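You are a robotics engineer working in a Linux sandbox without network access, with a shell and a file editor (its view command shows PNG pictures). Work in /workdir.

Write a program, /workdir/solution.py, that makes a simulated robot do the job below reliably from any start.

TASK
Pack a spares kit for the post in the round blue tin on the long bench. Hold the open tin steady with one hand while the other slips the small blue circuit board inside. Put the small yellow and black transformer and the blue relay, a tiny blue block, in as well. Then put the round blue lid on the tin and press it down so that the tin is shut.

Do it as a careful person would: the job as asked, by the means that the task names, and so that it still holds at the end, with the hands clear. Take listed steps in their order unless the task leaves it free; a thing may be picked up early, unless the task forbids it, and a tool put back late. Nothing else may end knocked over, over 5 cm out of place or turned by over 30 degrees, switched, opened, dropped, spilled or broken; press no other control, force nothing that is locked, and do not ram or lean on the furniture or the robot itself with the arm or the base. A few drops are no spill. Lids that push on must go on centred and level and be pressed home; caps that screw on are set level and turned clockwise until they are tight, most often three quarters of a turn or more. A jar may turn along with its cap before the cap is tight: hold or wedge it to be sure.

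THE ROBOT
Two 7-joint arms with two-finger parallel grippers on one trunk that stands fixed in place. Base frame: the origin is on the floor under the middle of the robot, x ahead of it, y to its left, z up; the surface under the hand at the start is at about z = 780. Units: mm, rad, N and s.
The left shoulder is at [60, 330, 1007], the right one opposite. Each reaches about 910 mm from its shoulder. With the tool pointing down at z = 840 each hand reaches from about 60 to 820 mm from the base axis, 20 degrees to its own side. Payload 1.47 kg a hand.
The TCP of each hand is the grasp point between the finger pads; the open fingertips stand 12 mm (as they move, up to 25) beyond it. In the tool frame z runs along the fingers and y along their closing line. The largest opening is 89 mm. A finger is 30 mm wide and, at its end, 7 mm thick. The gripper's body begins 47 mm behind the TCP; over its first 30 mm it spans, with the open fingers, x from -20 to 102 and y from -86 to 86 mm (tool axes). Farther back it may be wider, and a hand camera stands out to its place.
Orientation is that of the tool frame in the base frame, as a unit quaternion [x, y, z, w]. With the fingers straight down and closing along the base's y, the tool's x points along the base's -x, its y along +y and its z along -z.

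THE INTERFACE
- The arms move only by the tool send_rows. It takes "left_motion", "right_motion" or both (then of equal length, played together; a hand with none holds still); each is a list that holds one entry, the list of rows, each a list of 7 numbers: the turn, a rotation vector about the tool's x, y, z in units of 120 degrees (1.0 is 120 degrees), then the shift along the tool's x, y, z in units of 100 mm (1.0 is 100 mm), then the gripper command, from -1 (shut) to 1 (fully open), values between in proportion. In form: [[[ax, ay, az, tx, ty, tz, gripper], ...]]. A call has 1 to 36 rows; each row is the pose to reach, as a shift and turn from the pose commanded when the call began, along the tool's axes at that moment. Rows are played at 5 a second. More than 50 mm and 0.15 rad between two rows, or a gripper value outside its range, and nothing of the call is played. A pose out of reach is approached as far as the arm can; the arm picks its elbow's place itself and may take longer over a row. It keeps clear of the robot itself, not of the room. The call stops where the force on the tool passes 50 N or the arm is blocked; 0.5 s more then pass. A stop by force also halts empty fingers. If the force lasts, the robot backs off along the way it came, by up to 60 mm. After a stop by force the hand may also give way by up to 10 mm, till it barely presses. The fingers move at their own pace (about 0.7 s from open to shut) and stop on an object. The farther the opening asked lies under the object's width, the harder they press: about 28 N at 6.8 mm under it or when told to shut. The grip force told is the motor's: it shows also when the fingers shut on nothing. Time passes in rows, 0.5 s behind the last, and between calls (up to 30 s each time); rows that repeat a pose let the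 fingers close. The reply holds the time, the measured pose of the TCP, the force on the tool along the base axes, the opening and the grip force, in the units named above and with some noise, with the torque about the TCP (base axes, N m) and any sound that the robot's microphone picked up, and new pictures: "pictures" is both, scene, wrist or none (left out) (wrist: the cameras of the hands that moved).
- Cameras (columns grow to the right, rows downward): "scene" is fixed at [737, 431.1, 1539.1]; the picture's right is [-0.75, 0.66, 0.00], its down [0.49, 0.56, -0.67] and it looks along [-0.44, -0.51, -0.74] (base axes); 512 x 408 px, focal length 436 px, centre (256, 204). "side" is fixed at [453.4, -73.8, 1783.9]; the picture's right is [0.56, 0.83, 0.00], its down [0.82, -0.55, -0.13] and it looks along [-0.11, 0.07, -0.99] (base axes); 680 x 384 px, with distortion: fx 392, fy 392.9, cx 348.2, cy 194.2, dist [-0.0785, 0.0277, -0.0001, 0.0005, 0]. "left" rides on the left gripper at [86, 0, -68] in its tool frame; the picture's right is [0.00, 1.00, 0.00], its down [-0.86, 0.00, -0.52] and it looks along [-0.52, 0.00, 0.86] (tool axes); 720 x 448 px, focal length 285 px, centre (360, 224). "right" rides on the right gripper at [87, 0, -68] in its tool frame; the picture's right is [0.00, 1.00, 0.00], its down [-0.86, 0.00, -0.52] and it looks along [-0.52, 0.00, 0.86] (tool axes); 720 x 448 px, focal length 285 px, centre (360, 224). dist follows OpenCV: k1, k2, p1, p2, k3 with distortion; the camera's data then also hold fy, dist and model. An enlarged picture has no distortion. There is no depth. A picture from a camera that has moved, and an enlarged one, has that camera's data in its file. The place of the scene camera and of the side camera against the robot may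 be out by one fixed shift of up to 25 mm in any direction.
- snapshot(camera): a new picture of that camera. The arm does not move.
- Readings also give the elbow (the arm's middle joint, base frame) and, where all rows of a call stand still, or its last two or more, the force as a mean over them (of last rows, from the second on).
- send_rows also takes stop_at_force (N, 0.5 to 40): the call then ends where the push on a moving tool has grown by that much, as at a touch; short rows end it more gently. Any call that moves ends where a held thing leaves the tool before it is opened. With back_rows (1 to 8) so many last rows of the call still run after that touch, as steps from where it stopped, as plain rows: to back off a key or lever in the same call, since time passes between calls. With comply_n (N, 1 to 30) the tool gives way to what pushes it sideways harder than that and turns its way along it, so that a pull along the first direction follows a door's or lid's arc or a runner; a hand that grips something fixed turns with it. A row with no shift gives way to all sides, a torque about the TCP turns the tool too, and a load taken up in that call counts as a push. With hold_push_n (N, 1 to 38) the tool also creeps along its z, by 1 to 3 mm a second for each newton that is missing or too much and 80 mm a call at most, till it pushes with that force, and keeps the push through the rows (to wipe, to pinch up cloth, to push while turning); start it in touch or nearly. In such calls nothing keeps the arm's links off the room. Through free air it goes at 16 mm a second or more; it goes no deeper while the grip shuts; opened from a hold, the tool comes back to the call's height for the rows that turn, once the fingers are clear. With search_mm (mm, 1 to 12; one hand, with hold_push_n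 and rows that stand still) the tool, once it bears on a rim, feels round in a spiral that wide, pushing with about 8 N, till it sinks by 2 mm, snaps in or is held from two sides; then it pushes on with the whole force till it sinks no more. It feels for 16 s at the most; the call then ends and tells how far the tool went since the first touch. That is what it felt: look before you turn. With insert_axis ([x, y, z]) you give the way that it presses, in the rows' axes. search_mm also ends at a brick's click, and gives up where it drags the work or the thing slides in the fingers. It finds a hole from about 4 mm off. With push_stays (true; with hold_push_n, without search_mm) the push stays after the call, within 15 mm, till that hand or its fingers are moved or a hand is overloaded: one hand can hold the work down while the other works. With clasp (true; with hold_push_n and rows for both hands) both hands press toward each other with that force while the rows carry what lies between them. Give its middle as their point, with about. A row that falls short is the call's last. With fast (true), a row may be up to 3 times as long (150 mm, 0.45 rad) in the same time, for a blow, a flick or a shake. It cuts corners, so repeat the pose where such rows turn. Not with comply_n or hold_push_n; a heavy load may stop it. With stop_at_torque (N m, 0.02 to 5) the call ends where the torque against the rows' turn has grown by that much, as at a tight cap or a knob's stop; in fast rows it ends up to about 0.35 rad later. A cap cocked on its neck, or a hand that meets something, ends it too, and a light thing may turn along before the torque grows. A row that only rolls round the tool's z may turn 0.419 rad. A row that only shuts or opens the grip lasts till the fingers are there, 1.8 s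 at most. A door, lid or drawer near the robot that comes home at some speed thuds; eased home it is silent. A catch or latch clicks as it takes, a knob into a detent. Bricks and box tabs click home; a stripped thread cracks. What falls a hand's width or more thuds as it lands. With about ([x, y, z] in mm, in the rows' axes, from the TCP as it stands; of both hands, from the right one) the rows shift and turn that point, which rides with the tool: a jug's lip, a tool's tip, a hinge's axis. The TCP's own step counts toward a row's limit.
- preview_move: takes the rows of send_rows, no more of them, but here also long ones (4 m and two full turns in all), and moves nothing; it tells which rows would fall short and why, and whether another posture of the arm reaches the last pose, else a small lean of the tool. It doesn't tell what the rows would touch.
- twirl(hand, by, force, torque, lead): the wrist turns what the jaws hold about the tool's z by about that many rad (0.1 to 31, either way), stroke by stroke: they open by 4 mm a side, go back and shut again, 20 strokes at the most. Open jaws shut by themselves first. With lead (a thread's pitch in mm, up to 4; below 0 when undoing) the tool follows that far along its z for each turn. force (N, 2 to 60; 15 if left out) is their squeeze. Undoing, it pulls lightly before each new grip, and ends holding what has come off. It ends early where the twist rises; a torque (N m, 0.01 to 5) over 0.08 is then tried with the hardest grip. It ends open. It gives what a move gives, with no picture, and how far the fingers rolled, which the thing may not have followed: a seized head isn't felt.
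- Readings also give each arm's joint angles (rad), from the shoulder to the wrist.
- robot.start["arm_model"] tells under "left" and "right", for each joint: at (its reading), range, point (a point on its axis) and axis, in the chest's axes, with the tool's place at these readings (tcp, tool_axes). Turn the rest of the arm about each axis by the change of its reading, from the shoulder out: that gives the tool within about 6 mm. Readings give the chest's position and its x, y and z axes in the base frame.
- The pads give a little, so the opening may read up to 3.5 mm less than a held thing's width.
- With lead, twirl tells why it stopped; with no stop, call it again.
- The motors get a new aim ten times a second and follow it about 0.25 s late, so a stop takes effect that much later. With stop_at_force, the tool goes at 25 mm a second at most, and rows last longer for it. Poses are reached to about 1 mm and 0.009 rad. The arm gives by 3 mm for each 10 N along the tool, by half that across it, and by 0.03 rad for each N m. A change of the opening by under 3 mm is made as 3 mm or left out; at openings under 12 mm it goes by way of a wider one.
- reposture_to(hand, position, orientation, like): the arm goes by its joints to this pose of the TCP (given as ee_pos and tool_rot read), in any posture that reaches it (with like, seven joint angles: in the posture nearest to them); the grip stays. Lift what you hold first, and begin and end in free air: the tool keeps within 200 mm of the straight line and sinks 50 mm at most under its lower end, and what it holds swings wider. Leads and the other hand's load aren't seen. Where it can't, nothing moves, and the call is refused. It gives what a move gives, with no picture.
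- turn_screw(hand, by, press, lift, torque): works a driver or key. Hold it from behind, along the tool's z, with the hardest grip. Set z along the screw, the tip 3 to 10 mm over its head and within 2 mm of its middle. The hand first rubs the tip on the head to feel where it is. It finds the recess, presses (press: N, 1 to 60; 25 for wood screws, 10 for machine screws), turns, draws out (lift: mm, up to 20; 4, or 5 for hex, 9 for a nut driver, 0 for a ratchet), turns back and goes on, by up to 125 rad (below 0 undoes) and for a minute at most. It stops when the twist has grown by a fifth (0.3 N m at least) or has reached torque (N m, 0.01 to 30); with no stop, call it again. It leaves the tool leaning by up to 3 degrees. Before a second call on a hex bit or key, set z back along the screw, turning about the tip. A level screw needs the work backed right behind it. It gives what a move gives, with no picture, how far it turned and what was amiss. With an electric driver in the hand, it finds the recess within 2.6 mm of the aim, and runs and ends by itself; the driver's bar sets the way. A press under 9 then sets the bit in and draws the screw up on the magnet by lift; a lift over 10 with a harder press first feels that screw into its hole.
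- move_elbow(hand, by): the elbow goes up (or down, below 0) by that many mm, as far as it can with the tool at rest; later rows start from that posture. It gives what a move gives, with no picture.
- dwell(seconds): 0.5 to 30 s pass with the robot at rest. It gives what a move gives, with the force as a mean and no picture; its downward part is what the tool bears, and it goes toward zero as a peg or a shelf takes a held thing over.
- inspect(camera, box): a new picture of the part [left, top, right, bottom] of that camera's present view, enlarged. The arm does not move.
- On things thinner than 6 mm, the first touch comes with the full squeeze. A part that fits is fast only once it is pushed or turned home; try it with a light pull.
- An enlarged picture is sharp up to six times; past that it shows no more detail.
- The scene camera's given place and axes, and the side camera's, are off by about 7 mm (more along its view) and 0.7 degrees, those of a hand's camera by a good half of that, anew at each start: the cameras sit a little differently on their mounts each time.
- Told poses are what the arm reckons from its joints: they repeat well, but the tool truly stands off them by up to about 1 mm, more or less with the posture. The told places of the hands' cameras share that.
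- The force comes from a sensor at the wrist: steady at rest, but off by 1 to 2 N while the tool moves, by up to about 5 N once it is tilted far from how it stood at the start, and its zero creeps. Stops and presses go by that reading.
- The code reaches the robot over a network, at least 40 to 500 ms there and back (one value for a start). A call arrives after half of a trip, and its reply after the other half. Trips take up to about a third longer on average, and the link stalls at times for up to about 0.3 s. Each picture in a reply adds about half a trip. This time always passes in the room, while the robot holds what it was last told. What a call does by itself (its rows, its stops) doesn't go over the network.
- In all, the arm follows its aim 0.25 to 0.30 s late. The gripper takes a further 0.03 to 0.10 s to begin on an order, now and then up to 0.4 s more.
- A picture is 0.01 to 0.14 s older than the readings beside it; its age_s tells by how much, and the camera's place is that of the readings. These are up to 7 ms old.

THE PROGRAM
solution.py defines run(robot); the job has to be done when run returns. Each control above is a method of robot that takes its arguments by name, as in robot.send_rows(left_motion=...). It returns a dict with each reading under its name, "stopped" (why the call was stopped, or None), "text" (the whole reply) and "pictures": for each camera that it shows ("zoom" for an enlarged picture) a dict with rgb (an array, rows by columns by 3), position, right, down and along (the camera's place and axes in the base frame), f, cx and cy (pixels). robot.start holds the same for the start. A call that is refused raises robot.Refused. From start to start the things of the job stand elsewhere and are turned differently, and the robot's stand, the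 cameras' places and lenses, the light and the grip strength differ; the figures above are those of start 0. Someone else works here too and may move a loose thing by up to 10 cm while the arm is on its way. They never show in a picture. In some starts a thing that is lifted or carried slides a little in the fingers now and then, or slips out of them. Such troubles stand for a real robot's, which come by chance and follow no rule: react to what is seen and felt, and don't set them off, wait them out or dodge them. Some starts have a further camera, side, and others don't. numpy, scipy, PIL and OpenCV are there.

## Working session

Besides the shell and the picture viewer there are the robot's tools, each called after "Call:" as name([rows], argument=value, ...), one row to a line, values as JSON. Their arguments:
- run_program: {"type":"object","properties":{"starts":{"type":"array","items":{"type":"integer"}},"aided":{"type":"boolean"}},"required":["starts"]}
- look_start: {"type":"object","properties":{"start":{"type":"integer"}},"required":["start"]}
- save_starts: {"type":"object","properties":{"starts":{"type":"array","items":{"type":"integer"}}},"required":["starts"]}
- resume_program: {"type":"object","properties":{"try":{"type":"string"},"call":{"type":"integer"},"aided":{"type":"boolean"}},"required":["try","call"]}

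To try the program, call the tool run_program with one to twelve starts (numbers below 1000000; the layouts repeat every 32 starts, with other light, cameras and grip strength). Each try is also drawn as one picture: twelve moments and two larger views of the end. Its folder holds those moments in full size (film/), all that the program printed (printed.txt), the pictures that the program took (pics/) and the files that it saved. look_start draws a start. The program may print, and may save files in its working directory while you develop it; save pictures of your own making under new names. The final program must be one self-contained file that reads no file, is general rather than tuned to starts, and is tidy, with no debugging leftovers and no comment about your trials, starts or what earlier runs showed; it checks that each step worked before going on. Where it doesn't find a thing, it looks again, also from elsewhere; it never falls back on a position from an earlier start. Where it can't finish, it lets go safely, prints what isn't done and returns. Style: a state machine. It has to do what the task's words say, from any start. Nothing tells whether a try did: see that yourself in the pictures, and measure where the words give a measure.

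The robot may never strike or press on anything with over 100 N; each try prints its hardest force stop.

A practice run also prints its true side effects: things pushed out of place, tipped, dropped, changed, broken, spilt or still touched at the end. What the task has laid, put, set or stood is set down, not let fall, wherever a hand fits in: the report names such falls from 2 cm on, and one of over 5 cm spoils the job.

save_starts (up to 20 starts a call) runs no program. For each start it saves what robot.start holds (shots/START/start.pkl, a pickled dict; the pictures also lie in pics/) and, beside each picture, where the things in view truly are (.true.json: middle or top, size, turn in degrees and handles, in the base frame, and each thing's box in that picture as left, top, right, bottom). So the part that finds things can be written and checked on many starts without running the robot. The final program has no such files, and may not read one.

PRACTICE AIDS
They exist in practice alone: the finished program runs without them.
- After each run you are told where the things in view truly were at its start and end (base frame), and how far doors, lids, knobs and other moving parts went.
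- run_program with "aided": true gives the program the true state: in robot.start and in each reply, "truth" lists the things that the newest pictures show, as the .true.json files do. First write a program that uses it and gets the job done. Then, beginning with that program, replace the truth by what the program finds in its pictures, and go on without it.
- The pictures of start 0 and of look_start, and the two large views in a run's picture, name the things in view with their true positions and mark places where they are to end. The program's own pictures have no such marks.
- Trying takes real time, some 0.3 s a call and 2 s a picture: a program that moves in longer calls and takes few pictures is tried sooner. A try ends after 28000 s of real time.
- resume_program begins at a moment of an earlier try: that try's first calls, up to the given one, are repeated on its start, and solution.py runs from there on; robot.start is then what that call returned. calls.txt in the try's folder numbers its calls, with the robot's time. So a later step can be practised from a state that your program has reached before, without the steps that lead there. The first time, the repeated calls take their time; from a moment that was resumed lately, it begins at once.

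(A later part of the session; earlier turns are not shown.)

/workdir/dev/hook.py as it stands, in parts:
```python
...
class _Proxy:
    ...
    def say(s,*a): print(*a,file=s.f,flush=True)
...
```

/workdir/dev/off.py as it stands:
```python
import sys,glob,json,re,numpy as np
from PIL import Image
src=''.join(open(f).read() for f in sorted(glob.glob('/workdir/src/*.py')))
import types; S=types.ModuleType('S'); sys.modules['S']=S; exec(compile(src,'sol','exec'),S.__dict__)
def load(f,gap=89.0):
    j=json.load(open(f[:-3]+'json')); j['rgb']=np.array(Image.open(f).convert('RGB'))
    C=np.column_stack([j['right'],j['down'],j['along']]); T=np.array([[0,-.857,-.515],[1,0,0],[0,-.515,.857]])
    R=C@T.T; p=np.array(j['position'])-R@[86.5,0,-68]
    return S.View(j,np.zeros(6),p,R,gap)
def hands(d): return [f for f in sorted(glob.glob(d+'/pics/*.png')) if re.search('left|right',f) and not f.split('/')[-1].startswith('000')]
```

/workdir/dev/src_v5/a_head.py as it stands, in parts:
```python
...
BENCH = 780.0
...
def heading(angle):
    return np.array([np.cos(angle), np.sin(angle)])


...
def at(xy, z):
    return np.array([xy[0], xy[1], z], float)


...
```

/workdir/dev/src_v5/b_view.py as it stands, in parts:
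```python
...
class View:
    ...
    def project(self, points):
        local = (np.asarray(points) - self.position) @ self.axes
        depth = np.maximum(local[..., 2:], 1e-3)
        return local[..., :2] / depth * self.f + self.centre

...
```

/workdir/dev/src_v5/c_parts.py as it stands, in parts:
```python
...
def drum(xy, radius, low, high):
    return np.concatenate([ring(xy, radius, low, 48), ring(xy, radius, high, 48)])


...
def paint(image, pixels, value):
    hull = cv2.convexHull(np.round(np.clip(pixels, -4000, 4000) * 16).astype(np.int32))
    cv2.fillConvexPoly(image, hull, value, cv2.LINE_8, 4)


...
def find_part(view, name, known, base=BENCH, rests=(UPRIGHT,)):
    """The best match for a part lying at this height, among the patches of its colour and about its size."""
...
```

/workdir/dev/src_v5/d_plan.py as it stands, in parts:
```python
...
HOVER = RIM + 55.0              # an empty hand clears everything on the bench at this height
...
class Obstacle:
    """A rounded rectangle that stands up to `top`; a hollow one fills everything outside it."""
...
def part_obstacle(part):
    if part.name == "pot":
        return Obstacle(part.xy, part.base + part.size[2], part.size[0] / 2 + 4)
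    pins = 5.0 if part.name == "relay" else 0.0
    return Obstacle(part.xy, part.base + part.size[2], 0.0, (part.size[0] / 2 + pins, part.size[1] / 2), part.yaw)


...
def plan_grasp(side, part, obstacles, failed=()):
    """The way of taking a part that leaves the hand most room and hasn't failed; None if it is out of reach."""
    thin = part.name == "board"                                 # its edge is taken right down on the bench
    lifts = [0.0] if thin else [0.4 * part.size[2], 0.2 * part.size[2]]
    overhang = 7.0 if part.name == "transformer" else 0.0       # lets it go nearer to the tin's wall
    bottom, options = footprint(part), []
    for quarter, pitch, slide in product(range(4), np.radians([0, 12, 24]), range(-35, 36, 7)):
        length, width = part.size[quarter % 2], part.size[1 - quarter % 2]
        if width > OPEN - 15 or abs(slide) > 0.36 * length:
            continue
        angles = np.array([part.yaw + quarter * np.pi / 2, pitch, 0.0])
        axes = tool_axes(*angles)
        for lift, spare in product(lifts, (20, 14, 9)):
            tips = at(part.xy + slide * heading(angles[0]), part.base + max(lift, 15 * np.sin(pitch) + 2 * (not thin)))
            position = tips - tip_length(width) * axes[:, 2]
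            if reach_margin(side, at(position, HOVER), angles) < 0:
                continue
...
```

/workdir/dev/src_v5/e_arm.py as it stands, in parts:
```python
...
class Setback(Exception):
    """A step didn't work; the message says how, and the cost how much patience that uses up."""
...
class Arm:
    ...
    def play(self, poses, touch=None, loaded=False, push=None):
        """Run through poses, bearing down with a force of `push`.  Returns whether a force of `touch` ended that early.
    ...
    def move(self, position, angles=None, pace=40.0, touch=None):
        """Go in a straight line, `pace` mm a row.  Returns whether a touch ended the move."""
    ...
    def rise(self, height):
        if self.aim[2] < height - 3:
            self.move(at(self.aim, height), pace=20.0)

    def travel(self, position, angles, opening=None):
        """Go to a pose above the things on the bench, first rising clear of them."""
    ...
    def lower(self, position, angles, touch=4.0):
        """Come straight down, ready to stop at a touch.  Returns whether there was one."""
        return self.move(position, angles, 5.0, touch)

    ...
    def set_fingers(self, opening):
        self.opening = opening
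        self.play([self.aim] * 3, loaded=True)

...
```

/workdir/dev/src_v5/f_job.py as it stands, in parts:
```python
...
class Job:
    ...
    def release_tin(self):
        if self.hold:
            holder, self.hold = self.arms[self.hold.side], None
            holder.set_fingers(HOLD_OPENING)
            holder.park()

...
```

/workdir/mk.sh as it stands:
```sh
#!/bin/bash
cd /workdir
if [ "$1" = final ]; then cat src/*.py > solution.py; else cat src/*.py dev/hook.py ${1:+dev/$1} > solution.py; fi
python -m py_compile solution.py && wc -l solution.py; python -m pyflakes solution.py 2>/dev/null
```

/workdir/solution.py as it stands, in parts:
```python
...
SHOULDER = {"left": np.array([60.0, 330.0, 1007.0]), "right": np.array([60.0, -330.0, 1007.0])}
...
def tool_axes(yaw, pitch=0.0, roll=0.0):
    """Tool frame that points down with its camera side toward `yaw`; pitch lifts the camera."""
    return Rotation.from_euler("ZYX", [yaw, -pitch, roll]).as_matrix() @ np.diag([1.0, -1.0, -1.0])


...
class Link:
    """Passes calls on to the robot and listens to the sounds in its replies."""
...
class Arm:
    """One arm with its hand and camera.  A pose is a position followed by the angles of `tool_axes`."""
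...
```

View /workdir/v/a.png

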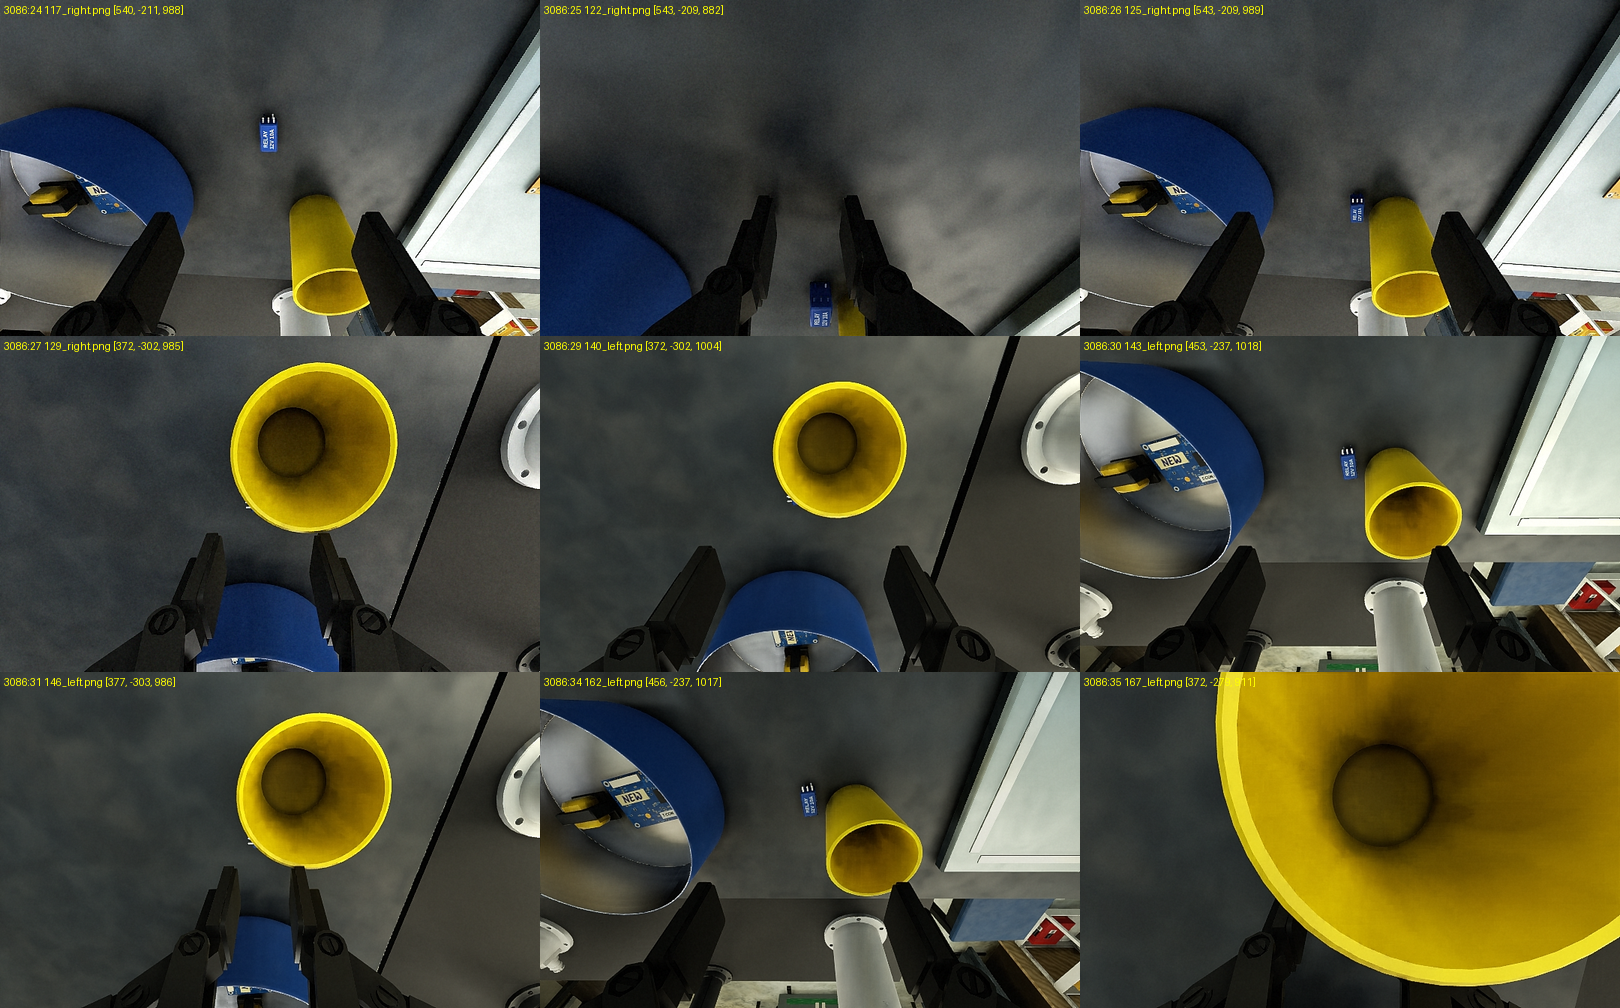

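```bash
cd /workdir/dev && cat > t22.py <<'E'
from off import *
np.set_printoptions(precision=1,suppress=True)
fs=hands('/workdir/runs/034_start3086')
tin=np.array([370,-38.])
for k in (24,26,27,29,30,34):
    v=load(fs[k]); known=v.clear.copy(); S.paint(known,v.project(S.drum(tin,101,780,867)),0.0)
    pot=S.find_part(v,'pot',known); r=S.find_part(v,'relay',known)
    print(k,pot and (pot.xy,round(pot.match,2)),r and (r.xy,round(np.degrees(r.yaw)),round(r.match,2)))
    if k in(26,30): 
      for pxy in (pot.xy,np.array([350,-290.])):
        obs=[S.part_obstacle(S.replace(pot,xy=pxy)),S.Obstacle(tin,865,98)]
        for side in('left','right'):
            failed=[]
            for i in range(3):
                g=S.plan_grasp(side,r,obs,failed); failed.append(g)
                print('   ',pxy,side,g.position,np.degrees(g.angles),g.opening,g.width,round(g.room,1),round(g.score,1))
E
python t22.py
```

```text
24 (array([ 346.3, -287.8]), 0.44) (array([ 457.8, -217.3]), 7, 0.83)
26 (array([ 346. , -287.6]), 0.44) (array([ 365.4, -236.5]), 6, 0.84)
    [ 346.  -287.6] left [ 364.9 -231.3  812.2] [275.5  12.    0. ] 48.0 28.0 -7.3 -22.2
    [ 346.  -287.6] left [ 364.5 -226.4  810.7] [275.5  24.    0. ] 48.0 28.0 -5.9 -22.3
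    [ 346.  -287.6] left [ 365.4 -236.5  812.8] [275.5   0.    0. ] 48.0 28.0 -13.3 -24.1
    [ 346.  -287.6] right [ 364.9 -231.3  812.2] [275.5  12.    0. ] 48.0 28.0 -7.3 -22.9
    [ 346.  -287.6] right [ 364.5 -226.4  810.7] [275.5  24.    0. ] 48.0 28.0 -5.9 -23.0
    [ 346.  -287.6] right [ 365.4 -236.5  812.8] [95.5  0.   0. ] 48.0 28.0 -13.3 -24.6
    [ 350. -290.] left [ 364.9 -231.3  812.2] [275.5  12.    0. ] 48.0 28.0 -4.3 -17.8
    [ 350. -290.] left [ 364.5 -226.4  810.7] [275.5  24.    0. ] 48.0 28.0 -3.0 -17.8
    [ 350. -290.] left [ 364.9 -231.3  812.2] [275.5  12.    0. ] 48.0 28.0 -4.3 -21.8
    [ 350. -290.] right [ 364.9 -231.3  812.2] [275.5  12.    0. ] 48.0 28.0 -4.3 -18.4
    [ 350. -290.] right [ 364.5 -226.4  810.7] [275.5  24.    0. ] 48.0 28.0 -3.0 -18.5
    [ 350. -290.] right [ 364.9 -231.3  812.2] [275.5  12.    0. ] 48.0 28.0 -4.3 -22.4
27 (array([ 357.9, -288.8]), 0.39) None
29 (array([ 354.6, -289.6]), 0.62) None
30 (array([ 347.8, -286.9]), 0.65) (array([ 366.7, -235.3]), 8, 0.85)
    [ 347.8 -286.9] left [ 365.9 -230.2  812.2] [278.  12.   0.] 48.0 28.0 -7.7 -22.8
    [ 347.8 -286.9] left [ 365.3 -225.3  810.7] [278.  24.   0.] 48.0 28.0 -6.4 -22.9
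    [ 347.8 -286.9] left [ 366.7 -235.3  812.8] [278.   0.   0.] 48.0 28.0 -14.0 -25.3
    [ 347.8 -286.9] right [ 365.9 -230.2  812.2] [278.  12.   0.] 48.0 28.0 -7.7 -23.5
    [ 347.8 -286.9] right [ 365.3 -225.3  810.7] [278.  24.   0.] 48.0 28.0 -6.4 -23.6
    [ 347.8 -286.9] right [ 366.7 -235.3  812.8] [98.  0.  0.] 48.0 28.0 -14.0 -25.8
    [ 350. -290.] left [ 365.9 -230.2  812.2] [278.  12.   0.] 48.0 28.0 -4.4 -17.9
    [ 350. -290.] left [ 365.3 -225.3  810.7] [278.  24.   0.] 48.0 28.0 -3.0 -17.9
    [ 350. -290.] left [ 365.9 -230.2  812.2] [278.  12.   0.] 48.0 28.0 -4.4 -21.9
    [ 350. -290.] right [ 365.9 -230.2  812.2] [278.  12.   0.] 48.0 28.0 -4.4 -18.5
    [ 350. -290.] right [ 365.3 -225.3  810.7] [278.  24.   0.] 48.0 28.0 -3.0 -18.6
    [ 350. -290.] right [ 365.9 -230.2  812.2] [278.  12.   0.] 48.0 28.0 -4.4 -22.5
34 (array([ 348.1, -288. ]), 0.63) (array([ 366.5, -235.7]), 7, 0.84)
```

```bash
cd /workdir && python - <<'E'
p='src/d_plan.py'; s=open(p).read()
old="abs(slide) > 0.36 * length:"
assert old in s
s=s.replace(old,"abs(slide) > max(0.36 * length, 7):")
open(p,'w').write(s)
E
cd dev && python t22.py | grep left
```

```text
    [ 346.  -287.6] left [ 364.3 -224.4  812.2] [275.5  12.    0. ] 48.0 28.0 -0.3 -12.4
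    [ 346.  -287.6] left [ 363.8 -219.5  810.7] [275.5  24.    0. ] 48.0 28.0 -1.5 -16.3
    [ 346.  -287.6] left [ 364.3 -224.4  812.2] [275.5  12.    0. ] 48.0 28.0 -0.3 -16.4
    [ 350. -290.] left [ 364.3 -224.4  812.2] [275.5  12.    0. ] 48.0 28.0 2.7 -8.0
    [ 350. -290.] left [ 364.3 -224.4  812.2] [275.5  12.    0. ] 48.0 28.0 2.7 -12.0
    [ 350. -290.] left [ 364.3 -224.4  812.2] [275.5  12.    0. ] 48.0 28.0 2.7 -16.0
    [ 347.8 -286.9] left [ 365.  -223.2  812.2] [278.  12.   0.] 48.0 28.0 -0.7 -13.0
    [ 347.8 -286.9] left [ 365.  -223.2  812.2] [278.  12.   0.] 48.0 28.0 -0.7 -17.0
    [ 347.8 -286.9] left [ 364.3 -218.3  810.7] [278.  24.   0.] 48.0 28.0 -2.9 -18.4
    [ 350. -290.] left [ 365.  -223.2  812.2] [278.  12.   0.] 48.0 28.0 2.6 -8.1
    [ 350. -290.] left [ 365.  -223.2  812.2] [278.  12.   0.] 48.0 28.0 2.6 -12.1
    [ 350. -290.] left [ 365.  -223.2  812.2] [278.  12.   0.] 48.0 28.0 2.6 -16.1
```

```bash
cd /workdir && cat > dev/k5.py <<'E'

# experiment: let each part fall beside the pot, to exercise picking in a tight place
def EXTRA(job,p):
    rng=np.random.default_rng(int(abs(job.arms['left'].position[0]*10)))
    left={'board':1,'transformer':1,'relay':2}
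    place=job.place_part
    def place_part():
        if not left[job.task] or 'pot' not in job.loose: return place()
        left[job.task]-=1
        arm=job.arms[job.grasp.side]; arm.rise(arm.safe_height); job.release_tin()
        pot=job.loose['pot'].xy; d={'board':rng.uniform(92,105),'transformer':rng.uniform(66,76),'relay':rng.uniform(54,62)}[job.task]
        for _ in range(100):
            xy=pot+d*heading(rng.uniform(-.3,1.7))
            if np.linalg.norm(xy-job.tin)>98+d-38: break
        off=(arm.axes@job.grasp.load.mean(0))[:2]
        arm.travel(at(xy-off,arm.safe_height),job.grasp.angles)
        arm.lower(at(xy-off,BENCH+job.grasp.hang+25),job.grasp.angles,2.0) if job.task=='board' else arm.move(at(xy-off,915),job.grasp.angles,10)
        p.say('== DROP',d); arm.opening=arm.gap+8; h=arm.held; arm.held=None; arm.play([arm.aim]*3); arm.rise(HOVER); arm.set_fingers(0); arm.held=h
        raise Setback('test drop',0.01)
    job.place_part=place_part
E
./mk.sh k5.py
```

```text
1665 solution.py
```

Call:
run_program(starts=[14,29,6,16,27,10], aided=true)

```text
start 14: the program ran to its end; ended at 547 s after 283 calls; force stops 0; side effects: none; picture: runs/035_start14/film.png
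truly, at the start (base frame, mm): timing board middle [554.0, -100.0, 786.0], turned 102.0 degrees; biscuit tin middle [359.0, -42.0, 822.0], turned 171.0 degrees; transformer middle [520.0, 73.0, 795.0], turned 109.0 degrees; relay middle [460.0, -219.0, 790.0], turned 6.0 degrees; yellow pot middle [350.0, -290.0, 830.0], turned 180.0 degrees; lid middle [350.0, 200.0, 797.0], turned 180.0 degrees
truly, at the end (base frame, mm): timing board middle [362.0, -71.0, 790.0], turned 73.0 degrees; biscuit tin middle [372.0, -37.0, 822.0], turned 176.0 degrees; transformer middle [376.0, 9.0, 805.0], turned -48.0 degrees; relay middle [421.0, -24.0, 792.0], turned -166.0 degrees; yellow pot middle [346.0, -293.0, 830.0], turned 178.0 degrees; power board middle [490.0, -580.0, 813.0], turned -87.0 degrees; timing board middle [380.0, -760.0, 806.0], turned -85.0 degrees; lid middle [372.0, -37.0, 869.0], turned 180.0 degrees
place_part (board): test drop
place_part (transformer): test drop
place_part (relay): test drop
place_part (relay): test drop
The kit is packed and the tin is shut.

start 29: the program ran to its end; ended at 546 s after 297 calls; force stops 0; side effects: none; picture: runs/035_start29/film.png
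truly, at the start (base frame, mm): timing board middle [523.0, -290.0, 786.0], turned 2.0 degrees; biscuit tin middle [321.0, -150.0, 822.0], turned 84.0 degrees; transformer middle [579.0, 27.0, 795.0], turned -104.0 degrees; relay middle [480.0, -222.0, 790.0], turned -105.0 degrees; yellow pot middle [350.0, -340.0, 830.0], turned 180.0 degrees; lid middle [350.0, 150.0, 797.0], turned 180.0 degrees; power board middle [490.0, -630.0, 813.0], turned -87.0 degrees
truly, at the end (base frame, mm): timing board middle [361.0, -86.0, 790.0], turned -98.0 degrees; biscuit tin middle [367.0, -58.0, 822.0], turned 81.0 degrees; transformer middle [374.0, -7.0, 799.0], turned 82.0 degrees; relay middle [312.0, -49.0, 792.0], turned -8.0 degrees; yellow pot middle [346.0, -339.0, 830.0], turned 179.0 degrees; power board middle [490.0, -630.0, 813.0], turned -87.0 degrees
calibrate (left camera): the tin moved while it was measured
place_part (board): test drop
place_part (transformer): it slipped out of the fingers
place_part (relay): test drop
place_part (relay): test drop
The kit is packed and the tin is shut.

start 6: the program ran to its end; ended at 712 s after 330 calls; force stops 0; side effects: none; picture: runs/035_start6/film.png
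truly, at the start (base frame, mm): timing board middle [560.0, -98.0, 786.0], turned 148.0 degrees; biscuit tin middle [339.0, -166.0, 822.0], turned 9.0 degrees; transformer middle [636.0, 28.0, 795.0], turned 73.0 degrees; relay middle [481.0, -182.0, 790.0], turned 120.0 degrees; lid middle [400.0, 150.0, 797.0], turned -180.0 degrees; yellow pot middle [400.0, -340.0, 830.0], turned -180.0 degrees
truly, at the end (base frame, mm): timing board middle [352.0, -142.0, 790.0], turned -111.0 degrees; biscuit tin middle [340.0, -169.0, 822.0], turned 11.0 degrees; transformer middle [322.0, -218.0, 799.0], turned 70.0 degrees; relay middle [289.0, -151.0, 794.0], turned -110.0 degrees; yellow pot middle [400.0, -341.0, 830.0], turned -180.0 degrees; lid middle [339.0, -169.0, 869.0], turned -180.0 degrees; power board middle [540.0, -630.0, 813.0], turned -87.0 degrees
place_part (board): the left arm fell short
place_part (transformer): test drop
place_part (relay): test drop
pick_part (relay): a finger met something on the way down
pick_part (relay): a finger met something on the way down
place_part (relay): test drop
The kit is packed and the tin is shut.

start 16: the program ran to its end; ended at 708 s after 327 calls; force stops 0; side effects: none; picture: runs/035_start16/film.png
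truly, at the start (base frame, mm): timing board middle [553.0, -192.0, 786.0], turned -79.0 degrees; biscuit tin middle [305.0, -48.0, 822.0], turned 172.0 degrees; transformer middle [554.0, 36.0, 795.0], turned 104.0 degrees; relay middle [454.0, -76.0, 790.0], turned 78.0 degrees; yellow pot middle [350.0, -290.0, 830.0], turned 180.0 degrees; lid middle [350.0, 200.0, 797.0], turned 180.0 degrees
truly, at the end (base frame, mm): timing board middle [317.0, -73.0, 790.0], turned 99.0 degrees; biscuit tin middle [316.0, -42.0, 822.0], turned 176.0 degrees; transformer middle [306.0, 15.0, 799.0], turned 11.0 degrees; relay middle [364.0, -16.0, 794.0], turned 29.0 degrees; yellow pot middle [336.0, -295.0, 830.0], turned -177.0 degrees; power board middle [490.0, -580.0, 813.0], turned -87.0 degrees; timing board middle [380.0, -760.0, 806.0], turned -85.0 degrees; lid middle [316.0, -43.0, 869.0], turned -180.0 degrees
place_part (board): test drop
pick_part (transformer): the fingers did not close on it
place_part (transformer): test drop
place_part (relay): test drop
place_part (relay): test drop
The kit is packed and the tin is shut.

start 27: the program ran to its end; ended at 1636 s after 698 calls; force stops 0; side effects: spare relay was dropped, not set down; relay was let fall 10 cm into its place; picture: runs/035_start27/film.png
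truly, at the start (base frame, mm): timing board middle [620.0, -251.0, 786.0], turned -67.0 degrees; biscuit tin middle [361.0, -102.0, 822.0], turned -179.0 degrees; transformer middle [595.0, 15.0, 795.0], turned -161.0 degrees; relay middle [503.0, -254.0, 790.0], turned 158.0 degrees; yellow pot middle [400.0, -290.0, 830.0], turned 180.0 degrees; lid middle [400.0, 200.0, 797.0], turned 180.0 degrees
truly, at the end (base frame, mm): timing board middle [347.0, -120.0, 790.0], turned -102.0 degrees; biscuit tin middle [353.0, -98.0, 822.0], turned 177.0 degrees; transformer middle [363.0, -53.0, 801.0], turned -102.0 degrees; relay middle [395.0, -236.0, 790.0], turned 153.0 degrees; lid middle [400.0, 200.0, 797.0], turned 180.0 degrees; yellow pot middle [401.0, -292.0, 830.0], turned -180.0 degrees; power board middle [540.0, -580.0, 813.0], turned -87.0 degrees; timing board middle [430.0, -760.0, 806.0], turned -85.0 degrees
place_part (board): test drop
place_part (transformer): test drop
place_part (relay): test drop
pick_part (relay): a finger met something on the way down
pick_part (relay): a finger met something on the way down
pick_part (relay): it is not where it was seen
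seek_part (relay): could not find the relay
pick_part (relay): a finger met something on the way down
pick_part (relay): it is not where it was seen
pick_part (relay): it is not where it was seen
pick_part (relay): it is not where it was seen
pick_part (relay): a finger met something on the way down
pick_part (relay): it is not where it was seen
pick_part (relay): a finger met something on the way down
pick_part (relay): a finger met something on the way down
pick_part (relay): a finger met something on the way down
pick_part (relay): it is not where it was seen
pick_part (relay): a finger met something on the way down
pick_part (relay): it is not where it was seen
pick_part (relay): it is not where it was seen
Not done: the relay is not in the tin; the tin is not shut.

start 10: the program ran to its end; ended at 1008 s after 427 calls; force stops 0; side effects: spare relay was dropped, not set down; relay was let fall 9 cm into its place; picture: runs/035_start10/film.png
truly, at the start (base frame, mm): timing board middle [548.0, 128.0, 786.0], turned -87.0 degrees; biscuit tin middle [420.0, -113.0, 822.0], turned -85.0 degrees; transformer middle [638.0, 114.0, 795.0], turned 134.0 degrees; relay middle [554.0, -236.0, 790.0], turned 63.0 degrees; yellow pot middle [400.0, -290.0, 830.0], turned 180.0 degrees; lid middle [400.0, 200.0, 797.0], turned 180.0 degrees
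truly, at the end (base frame, mm): timing board middle [436.0, -85.0, 790.0], turned 70.0 degrees; biscuit tin middle [423.0, -114.0, 822.0], turned -87.0 degrees; transformer middle [406.0, -161.0, 799.0], turned -111.0 degrees; relay middle [413.0, -246.0, 788.0], turned -2.0 degrees; lid middle [400.0, 200.0, 797.0], turned 180.0 degrees; yellow pot middle [400.0, -290.0, 830.0], turned -180.0 degrees; power board middle [540.0, -580.0, 813.0], turned -87.0 degrees; timing board middle [430.0, -760.0, 806.0], turned -85.0 degrees
place_part (board): the left arm fell short
place_part (transformer): the left arm fell short
place_part (relay): test drop
pick_part (relay): a finger met something on the way down
pick_part (relay): it is not where it was seen
seek_part (relay): could not find the relay
seek_part (relay): could not find the relay
seek_part (relay): could not find the relay
Not done: the relay is not in the tin; the tin is not shut.
```

```bash
cd /workdir && ./mk.sh final; rm -rf dev/src_v6; cp -r src dev/src_v6; awk 'length>120{print FILENAME": "FNR}' solution.py; grep -c "truth\|open(" solution.py; md5sum solution.py; python -c "print([(n,n%32) for n in (20024,21017,22010,23003,24028,25021,26014,27007,28000,29025,30018,31011)])"
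```

```text
1586 solution.py
0
8fd108021f2cdc6f3904b66e2484bb4b  solution.py
[(20024, 24), (21017, 25), (22010, 26), (23003, 27), (24028, 28), (25021, 29), (26014, 30), (27007, 31), (28000, 0), (29025, 1), (30018, 2), (31011, 3)]
```

Call:
run_program(starts=[20024,21017,22010,23003,24028,25021,26014,27007,28000,29025,30018,31011])

```text
start 20024: the program ran to its end; ended at 367 s after 184 calls; force stops 0; side effects: none; picture: runs/036_start20024/film.png
truly, at the start (base frame, mm): timing board middle [665.0, -134.0, 786.0], turned -59.0 degrees; biscuit tin middle [453.0, -170.0, 822.0], turned 179.0 degrees; transformer middle [481.0, 9.0, 795.0], turned 138.0 degrees; relay middle [659.0, -305.0, 790.0], turned -168.0 degrees; yellow pot middle [450.0, -340.0, 830.0], turned 180.0 degrees; lid middle [450.0, 150.0, 797.0], turned 180.0 degrees
truly, at the end (base frame, mm): timing board middle [455.0, -193.0, 790.0], turned -77.0 degrees; biscuit tin middle [450.0, -165.0, 822.0], turned 178.0 degrees; transformer middle [436.0, -121.0, 799.0], turned -162.0 degrees; relay middle [397.0, -176.0, 794.0], turned -167.0 degrees; yellow pot middle [450.0, -340.0, 830.0], turned 180.0 degrees; lid middle [450.0, -165.0, 869.0], turned 180.0 degrees
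place_part (transformer): it slipped out of the fingers
place_part (transformer): it slipped out of the fingers
The kit is packed and the tin is shut.

start 21017: the program ran to its end; ended at 340 s after 157 calls; force stops 0; side effects: none; picture: runs/036_start21017/film.png
truly, at the start (base frame, mm): timing board middle [600.0, -24.0, 786.0], turned 57.0 degrees; biscuit tin middle [356.0, -68.0, 822.0], turned 56.0 degrees; transformer middle [603.0, 143.0, 795.0], turned 96.0 degrees; relay middle [564.0, -201.0, 790.0], turned 128.0 degrees; yellow pot middle [400.0, -290.0, 830.0], turned 180.0 degrees; lid middle [400.0, 200.0, 797.0], turned 180.0 degrees
truly, at the end (base frame, mm): timing board middle [367.0, -40.0, 790.0], turned -104.0 degrees; biscuit tin middle [360.0, -69.0, 822.0], turned 55.0 degrees; transformer middle [349.0, -118.0, 799.0], turned -104.0 degrees; relay middle [307.0, -59.0, 794.0], turned 171.0 degrees; yellow pot middle [400.0, -290.0, 830.0], turned 180.0 degrees
The kit is packed and the tin is shut.

start 22010: the program ran to its end; ended at 416 s after 225 calls; force stops 0; side effects: none; picture: runs/036_start22010/film.png
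truly, at the start (base frame, mm): timing board middle [623.0, -53.0, 786.0], turned -41.0 degrees; biscuit tin middle [368.0, -99.0, 822.0], turned -174.0 degrees; transformer middle [649.0, 91.0, 795.0], turned -28.0 degrees; relay middle [647.0, -150.0, 790.0], turned -73.0 degrees; lid middle [400.0, 200.0, 797.0], turned 180.0 degrees; yellow pot middle [400.0, -290.0, 830.0], turned 180.0 degrees
truly, at the end (base frame, mm): timing board middle [389.0, -86.0, 790.0], turned 70.0 degrees; biscuit tin middle [368.0, -100.0, 822.0], turned -172.0 degrees; transformer middle [325.0, -81.0, 801.0], turned 157.0 degrees; relay middle [338.0, -147.0, 794.0], turned -123.0 degrees; yellow pot middle [400.0, -290.0, 830.0], turned 180.0 degrees; power board middle [540.0, -580.0, 813.0], turned -87.0 degrees; timing board middle [430.0, -760.0, 806.0], turned -85.0 degrees
place_part (board): it slipped out of the fingers
place_part (board): it slipped out of the fingers
place_part (transformer): it slipped out of the fingers
place_part (transformer): it slipped out of the fingers
The kit is packed and the tin is shut.

start 23003: the program ran to its end; ended at 332 s after 150 calls; force stops 0; side effects: none; picture: runs/036_start23003/film.png
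truly, at the start (base frame, mm): timing board middle [620.0, -251.0, 786.0], turned -67.0 degrees; biscuit tin middle [361.0, -102.0, 822.0], turned -179.0 degrees; transformer middle [595.0, 15.0, 795.0], turned -161.0 degrees; relay middle [503.0, -254.0, 790.0], turned 158.0 degrees; yellow pot middle [400.0, -290.0, 830.0], turned 180.0 degrees; lid middle [400.0, 200.0, 797.0], turned 180.0 degrees
truly, at the end (base frame, mm): timing board middle [363.0, -130.0, 790.0], turned -93.0 degrees; biscuit tin middle [363.0, -101.0, 822.0], turned 180.0 degrees; transformer middle [366.0, -50.0, 799.0], turned 87.0 degrees; relay middle [310.0, -99.0, 794.0], turned 177.0 degrees; yellow pot middle [400.0, -290.0, 830.0], turned 180.0 degrees; power board middle [540.0, -580.0, 813.0], turned -87.0 degrees; timing board middle [430.0, -760.0, 806.0], turned -85.0 degrees
The kit is packed and the tin is shut.

start 24028: the program ran to its end; ended at 302 s after 169 calls; force stops 0; side effects: none; picture: runs/036_start24028/film.png
truly, at the start (base frame, mm): timing board middle [650.0, -50.0, 786.0], turned 180.0 degrees; biscuit tin middle [413.0, -88.0, 822.0], turned 135.0 degrees; transformer middle [683.0, -147.0, 795.0], turned 119.0 degrees; relay middle [661.0, 12.0, 790.0], turned 43.0 degrees; yellow pot middle [450.0, -290.0, 830.0], turned 180.0 degrees; lid middle [450.0, 200.0, 797.0], turned 180.0 degrees
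truly, at the end (base frame, mm): timing board middle [431.0, -61.0, 790.0], turned -110.0 degrees; biscuit tin middle [418.0, -87.0, 822.0], turned 135.0 degrees; transformer middle [405.0, -137.0, 799.0], turned -106.0 degrees; relay middle [371.0, -82.0, 794.0], turned -6.0 degrees; yellow pot middle [450.0, -290.0, 830.0], turned 180.0 degrees
The kit is packed and the tin is shut.

start 25021: the program ran to its end; ended at 304 s after 163 calls; force stops 0; side effects: none; picture: runs/036_start25021/film.png
truly, at the start (base frame, mm): timing board middle [523.0, -290.0, 786.0], turned 2.0 degrees; biscuit tin middle [321.0, -150.0, 822.0], turned 84.0 degrees; transformer middle [579.0, 27.0, 795.0], turned -104.0 degrees; relay middle [480.0, -222.0, 790.0], turned -105.0 degrees; yellow pot middle [350.0, -340.0, 830.0], turned 180.0 degrees; lid middle [350.0, 150.0, 797.0], turned 180.0 degrees
truly, at the end (base frame, mm): timing board middle [333.0, -180.0, 790.0], turned -86.0 degrees; biscuit tin middle [331.0, -149.0, 822.0], turned 88.0 degrees; transformer middle [328.0, -104.0, 799.0], turned -176.0 degrees; relay middle [379.0, -139.0, 794.0], turned -76.0 degrees; yellow pot middle [350.0, -340.0, 830.0], turned 180.0 degrees; power board middle [490.0, -630.0, 813.0], turned -87.0 degrees; lid middle [331.0, -149.0, 869.0], turned 180.0 degrees
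pick_part (transformer): a finger met something on the way down
The kit is packed and the tin is shut.

start 26014: the program ran to its end; ended at 923 s after 456 calls; force stops 0; side effects: none; picture: runs/036_start26014/film.png
truly, at the start (base frame, mm): timing board middle [620.0, -97.0, 786.0], turned -11.0 degrees; biscuit tin middle [348.0, -108.0, 822.0], turned -86.0 degrees; transformer middle [554.0, 55.0, 795.0], turned -60.0 degrees; relay middle [571.0, -227.0, 790.0], turned -143.0 degrees; yellow pot middle [400.0, -290.0, 830.0], turned -180.0 degrees; lid middle [400.0, 200.0, 797.0], turned -180.0 degrees
truly, at the end (base frame, mm): timing board middle [314.0, -258.0, 786.0], turned -2.0 degrees; biscuit tin middle [348.0, -107.0, 822.0], turned -87.0 degrees; transformer middle [554.0, 55.0, 795.0], turned -60.0 degrees; relay middle [571.0, -227.0, 790.0], turned -143.0 degrees; lid middle [400.0, 200.0, 797.0], turned -180.0 degrees; yellow pot middle [411.0, -297.0, 830.0], turned 169.0 degrees; timing board middle [430.0, -760.0, 806.0], turned -85.0 degrees
place_part (board): it slipped out of the fingers
pick_part (board): send_rows was refused: row 1 steps farther than a row can; nothing moved
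pick_part (board): send_rows was refused: row 1 steps farther than a row can; nothing moved
pick_part (board): send_rows was refused: row 1 steps farther than a row can; nothing moved
pick_part (board): send_rows was refused: row 1 steps farther than a row can; nothing moved
pick_part (board): send_rows was refused: row 1 steps farther than a row can; nothing moved
pick_part (board): send_rows was refused: row 1 steps farther than a row can; nothing moved
pick_part (board): send_rows was refused: row 1 steps farther than a row can; nothing moved
pick_part (board): send_rows was refused: row 1 steps farther than a row can; nothing moved
pick_part (board): send_rows was refused: row 1 steps farther than a row can; nothing moved
pick_part (board): send_rows was refused: row 1 steps farther than a row can; nothing moved
pick_part (board): send_rows was refused: row 1 steps farther than a row can; nothing moved
pick_part (board): send_rows was refused: row 1 steps farther than a row can; nothing moved
pick_part (board): send_rows was refused: row 1 steps farther than a row can; nothing moved
pick_part (board): send_rows was refused: row 1 steps farther than a row can; nothing moved
pick_part (board): send_rows was refused: row 1 steps farther than a row can; nothing moved
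pick_part (board): send_rows was refused: row 1 steps farther than a row can; nothing moved
pick_part (board): send_rows was refused: row 1 steps farther than a row can; nothing moved
pick_part (board): send_rows was refused: row 1 steps farther than a row can; nothing moved
pick_part (board): send_rows was refused: row 1 steps farther than a row can; nothing moved
pick_part (board): send_rows was refused: row 1 steps farther than a row can; nothing moved
pick_part (board): send_rows was refused: row 1 steps farther than a row can; nothing moved
pick_part (board): send_rows was refused: row 1 steps farther than a row can; nothing moved
pick_part (board): send_rows was refused: row 1 steps farther than a row can; nothing moved
pick_part (board): send_rows was refused: row 1 steps farther than a row can; nothing moved
Not done: the board is not in the tin; the transformer is not in the tin; the relay is not in the tin; the tin is not shut.

start 27007: the program ran to its end; ended at 293 s after 158 calls; force stops 0; side effects: none; picture: runs/036_start27007/film.png
truly, at the start (base frame, mm): timing board middle [598.0, -60.0, 786.0], turned -97.0 degrees; biscuit tin middle [426.0, -102.0, 822.0], turned 11.0 degrees; transformer middle [640.0, 124.0, 795.0], turned 88.0 degrees; relay middle [601.0, -247.0, 790.0], turned 99.0 degrees; lid middle [450.0, 200.0, 797.0], turned 180.0 degrees; yellow pot middle [450.0, -290.0, 830.0], turned 180.0 degrees
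truly, at the end (base frame, mm): timing board middle [419.0, -69.0, 790.0], turned 99.0 degrees; biscuit tin middle [424.0, -101.0, 822.0], turned 15.0 degrees; transformer middle [432.0, -150.0, 799.0], turned -81.0 degrees; relay middle [376.0, -111.0, 794.0], turned 12.0 degrees; yellow pot middle [450.0, -290.0, 830.0], turned 180.0 degrees
The kit is packed and the tin is shut.

start 28000: the program ran to its end; ended at 312 s after 160 calls; force stops 0; side effects: none; picture: runs/036_start28000/film.png
truly, at the start (base frame, mm): timing board middle [650.0, 22.0, 786.0], turned 148.0 degrees; biscuit tin middle [357.0, -101.0, 822.0], turned 85.0 degrees; transformer middle [542.0, 3.0, 795.0], turned -137.0 degrees; relay middle [531.0, -249.0, 790.0], turned -113.0 degrees; yellow pot middle [400.0, -340.0, 830.0], turned 180.0 degrees; lid middle [400.0, 150.0, 797.0], turned 180.0 degrees
truly, at the end (base frame, mm): timing board middle [414.0, -160.0, 790.0], turned -127.0 degrees; biscuit tin middle [397.0, -184.0, 822.0], turned 85.0 degrees; transformer middle [366.0, -225.0, 799.0], turned -127.0 degrees; relay middle [351.0, -172.0, 794.0], turned -107.0 degrees; yellow pot middle [400.0, -340.0, 830.0], turned 180.0 degrees; lid middle [397.0, -184.0, 868.0], turned 180.0 degrees; power board middle [540.0, -630.0, 813.0], turned -87.0 degrees
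hold_tin (board): the tin's wall is not between the fingers
The kit is packed and the tin is shut.

start 29025: the program ran to its end; ended at 629 s after 292 calls; force stops 0; side effects: none; picture: runs/036_start29025/film.png
truly, at the start (base frame, mm): timing board middle [617.0, 31.0, 786.0], turned 169.0 degrees; biscuit tin middle [335.0, -46.0, 822.0], turned 106.0 degrees; transformer middle [640.0, 122.0, 795.0], turned 173.0 degrees; relay middle [539.0, -128.0, 790.0], turned 33.0 degrees; yellow pot middle [400.0, -240.0, 830.0], turned 180.0 degrees; lid middle [400.0, 250.0, 797.0], turned 180.0 degrees
truly, at the end (base frame, mm): timing board middle [354.0, -31.0, 788.0], turned -103.0 degrees; biscuit tin middle [348.0, -51.0, 822.0], turned 98.0 degrees; transformer middle [296.0, -40.0, 801.0], turned -14.0 degrees; relay middle [336.0, -98.0, 794.0], turned 74.0 degrees; yellow pot middle [400.0, -240.0, 830.0], turned 180.0 degrees; power board middle [540.0, -530.0, 813.0], turned -87.0 degrees; timing board middle [430.0, -710.0, 806.0], turned -85.0 degrees
place_part (board): it slipped out of the fingers
place_part (transformer): it slipped out of the fingers
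place_part (transformer): it slipped out of the fingers
place_part (transformer): it slipped out of the fingers
place_part (transformer): it slipped out of the fingers
place_part (transformer): it slipped out of the fingers
The kit is packed and the tin is shut.

start 30018: the program ran to its end; ended at 325 s after 181 calls; force stops 0; side effects: none; picture: runs/036_start30018/film.png
truly, at the start (base frame, mm): timing board middle [623.0, -138.0, 786.0], turned 19.0 degrees; biscuit tin middle [413.0, -146.0, 822.0], turned 5.0 degrees; transformer middle [644.0, 76.0, 795.0], turned -68.0 degrees; relay middle [588.0, -28.0, 790.0], turned -41.0 degrees; lid middle [400.0, 150.0, 797.0], turned 180.0 degrees; yellow pot middle [400.0, -340.0, 830.0], turned 180.0 degrees
truly, at the end (base frame, mm): timing board middle [421.0, -167.0, 790.0], turned -92.0 degrees; biscuit tin middle [424.0, -138.0, 822.0], turned 12.0 degrees; transformer middle [426.0, -89.0, 799.0], turned -92.0 degrees; relay middle [480.0, -140.0, 794.0], turned -2.0 degrees; yellow pot middle [400.0, -340.0, 830.0], turned 180.0 degrees; power board middle [540.0, -630.0, 813.0], turned -87.0 degrees; lid middle [424.0, -138.0, 869.0], turned 180.0 degrees
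pick_part (board): a finger met something on the way down
The kit is packed and the tin is shut.

start 31011: the program ran to its end; ended at 285 s after 151 calls; force stops 0; side effects: none; picture: runs/036_start31011/film.png
truly, at the start (base frame, mm): timing board middle [539.0, -86.0, 786.0], turned -28.0 degrees; biscuit tin middle [302.0, -85.0, 822.0], turned 114.0 degrees; transformer middle [517.0, 124.0, 795.0], turned 93.0 degrees; relay middle [596.0, -188.0, 790.0], turned 107.0 degrees; lid middle [350.0, 200.0, 797.0], turned -180.0 degrees; yellow pot middle [350.0, -290.0, 830.0], turned -180.0 degrees
truly, at the end (base frame, mm): timing board middle [304.0, -56.0, 790.0], turned 79.0 degrees; biscuit tin middle [302.0, -86.0, 822.0], turned 116.0 degrees; transformer middle [291.0, -137.0, 799.0], turned -101.0 degrees; relay middle [350.0, -90.0, 794.0], turned 175.0 degrees; yellow pot middle [350.0, -290.0, 830.0], turned -180.0 degrees; power board middle [490.0, -580.0, 813.0], turned -87.0 degrees; timing board middle [380.0, -760.0, 806.0], turned -85.0 degrees
The kit is packed and the tin is shut.
```

```bash
cd /workdir; python - <<'E'
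import glob,json
fs=[f for f in sorted(glob.glob(f'/workdir/runs/036_start26014/pics/*.json')) if not f.split('/')[-1].startswith('000')]
print([(i,f.split('/')[-1][:5],[round(x) for x in json.load(open(f))['position']]) for i,f in enumerate(fs) if 14<i<40])
E
awk '$1>38 && $1<150{printf "%s:%s:%s ",$1,$2,substr($4,1,4)}' runs/036_start26014/calls.txt
```

```text
[(15, '052_l', [276, -2, 936]), (16, '056_r', [705, -114, 988]), (17, '064_r', [706, -114, 868]), (18, '069_l', [276, -2, 936]), (19, '085_l', [332, 148, 1188]), (20, '090_r', [415, -55, 1039]), (21, '093_r', [268, -76, 1039]), (22, '097_r', [360, -194, 1038]), (23, '099_r', [416, -238, 1019]), (24, '102_r', [322, -260, 1018]), (25, '116_l', [332, 149, 1188]), (26, '122_r', [323, -261, 1018]), (27, '135_l', [333, 149, 1188]), (28, '141_r', [324, -260, 1018]), (29, '153_l', [333, 149, 1187]), (30, '159_r', [321, -261, 1017]), (31, '171_l', [333, 150, 1188]), (32, '177_r', [322, -260, 1017]), (33, '189_l', [332, 149, 1187]), (34, '195_r', [324, -261, 1018]), (35, '207_l', [332, 149, 1187]), (36, '213_r', [322, -261, 1018]), (37, '225_l', [333, 150, 1188]), (38, '230_r', [323, -261, 1018]), (39, '242_l', [333, 149, 1188])]
39:73.2:send 40:74.4:dwel 41:74.6:snap 42:79.0:send 43:80.8:send 44:81.0:snap 45:83.2:send 46:88.0:send 47:89.5:send 48:92.3:send 49:93.7:send 50:93.9:snap 51:95.8:send 52:98.0:send 53:99.2:dwel 54:99.4:snap 55:105.0:send 56:106.6:send 57:109.9:send 58:111.3:move 59:112.9:send 60:114.2:send 61:116.0:send 62:120.8:send 63:122.7:send 64:127.5:send 65:129.2:send 66:129.4:snap 67:134.8:send 68:136.6:send 69:139.6:send 70:139.8:snap 71:144.2:send 72:144.4:snap 73:149.4:send 74:152.8:send 75:153.0:snap 76:156.0:send 77:156.2:snap 78:159.5:send 79:160.5:move 80:160.8:snap 81:162.1:send 82:163.2:move 83:165.7:send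 84:167.1:send 85:168.8:send 86:171.0:send 87:173.6:move 88:178.3:send 89:180.1:send 90:180.3:snap 91:185.8:send 92:187.6:send 93:191.3:send 94:192.6:move 95:192.8:snap 96:194.7:send 97:195.8:move 98:198.3:send 99:199.7:send 100:201.5:send 101:203.6:send 102:206.2:move 103:210.9:send 104:212.7:send 105:212.9:snap 106:218.4:send 107:220.2:send 108:224.0:send 109:225.4:move 110:225.7:snap 111:227.0:send 112:228.1:move 113:230.6:send 114:232.0:send 115:233.6:send 116:235.7:send 117:238.3:move 118:243.1:send 119:244.8:send 120:245.1:snap 121:250.6:send 122:252.4:send 123:256.2:send 124:257.4:move 125:257.6:snap 126:259.0:send 127:260.2:move 128:262.9:send 129:264.5:send 130:266.1:send 131:268.2:send 132:270.6:move 133:275.5:send 134:277.3:send 135:277.5:snap 136:282.9:send 137:284.7:send 138:288.4:send 139:289.6:move 140:289.9:snap 141:291.8:send 142:292.9:move 143:295.4:send 144:296.8:send 145:298.6:send 146:300.7:send 147:303.3:move 148:308.1:send 149:309.9:send 
```

View /workdir/runs/036_start26014/film.png

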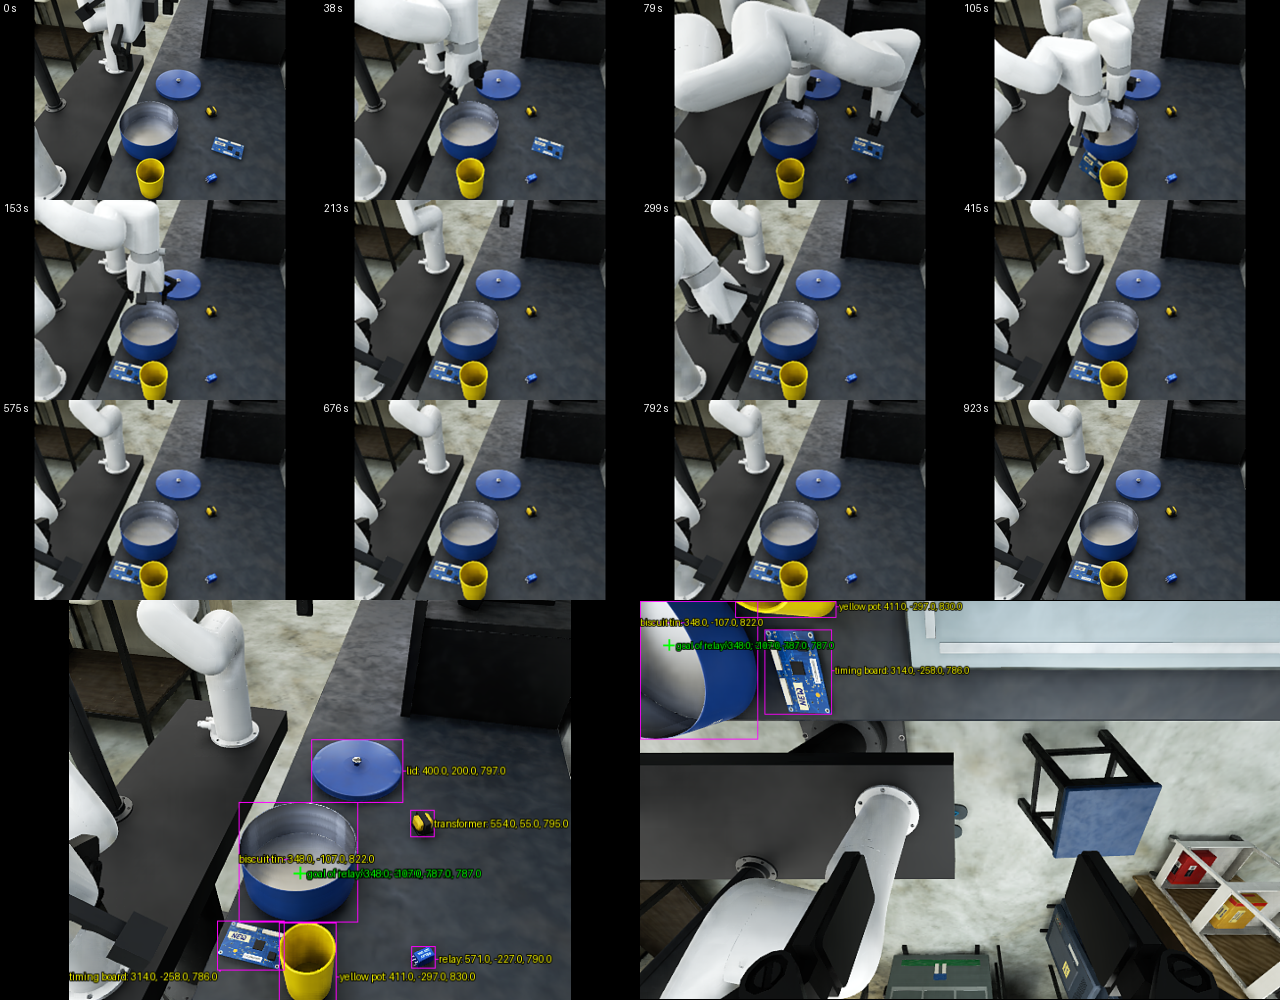

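```bash
cd /workdir && cat > dev/p1.py <<'E'


def run(robot):
    arm=Arm(Link(robot),'right'); arm.travel(np.array([400.,-260,980]),[0.,0,0]); out=open('out.txt','w')
    def prev(poses):
        frame=tool_axes(*arm.aim[3:])
        rows=[[*Rotation.from_matrix(frame.T@tool_axes(*p[3:])).as_rotvec()/np.radians(120),*(p[:3]-arm.aim[:3])@frame/100,1] for p in poses]
        return robot.preview_move(right_motion=[np.array(rows).tolist()])['text']
    first=True
    for az in (0.3,0.9):
      for z in (800,920,1070):
        for yaw,pitch in ((0,0),(2.5,0),(0,12),(0,24),(1.57,24),(-1.57,24),(2.6,24)):
            ds=np.arange(380,120,-10.)
            poses=[np.array([*(SHOULDER['right'][:2]+d*heading(az)),z,az+yaw,np.radians(pitch),0]) for d in ds]
            t=prev(poses)
            print(az,z,yaw,pitch,t[:420].replace('\n',' '),file=out)
E
cat src/*.py dev/p1.py > solution.py
```

```text
(no output)
```

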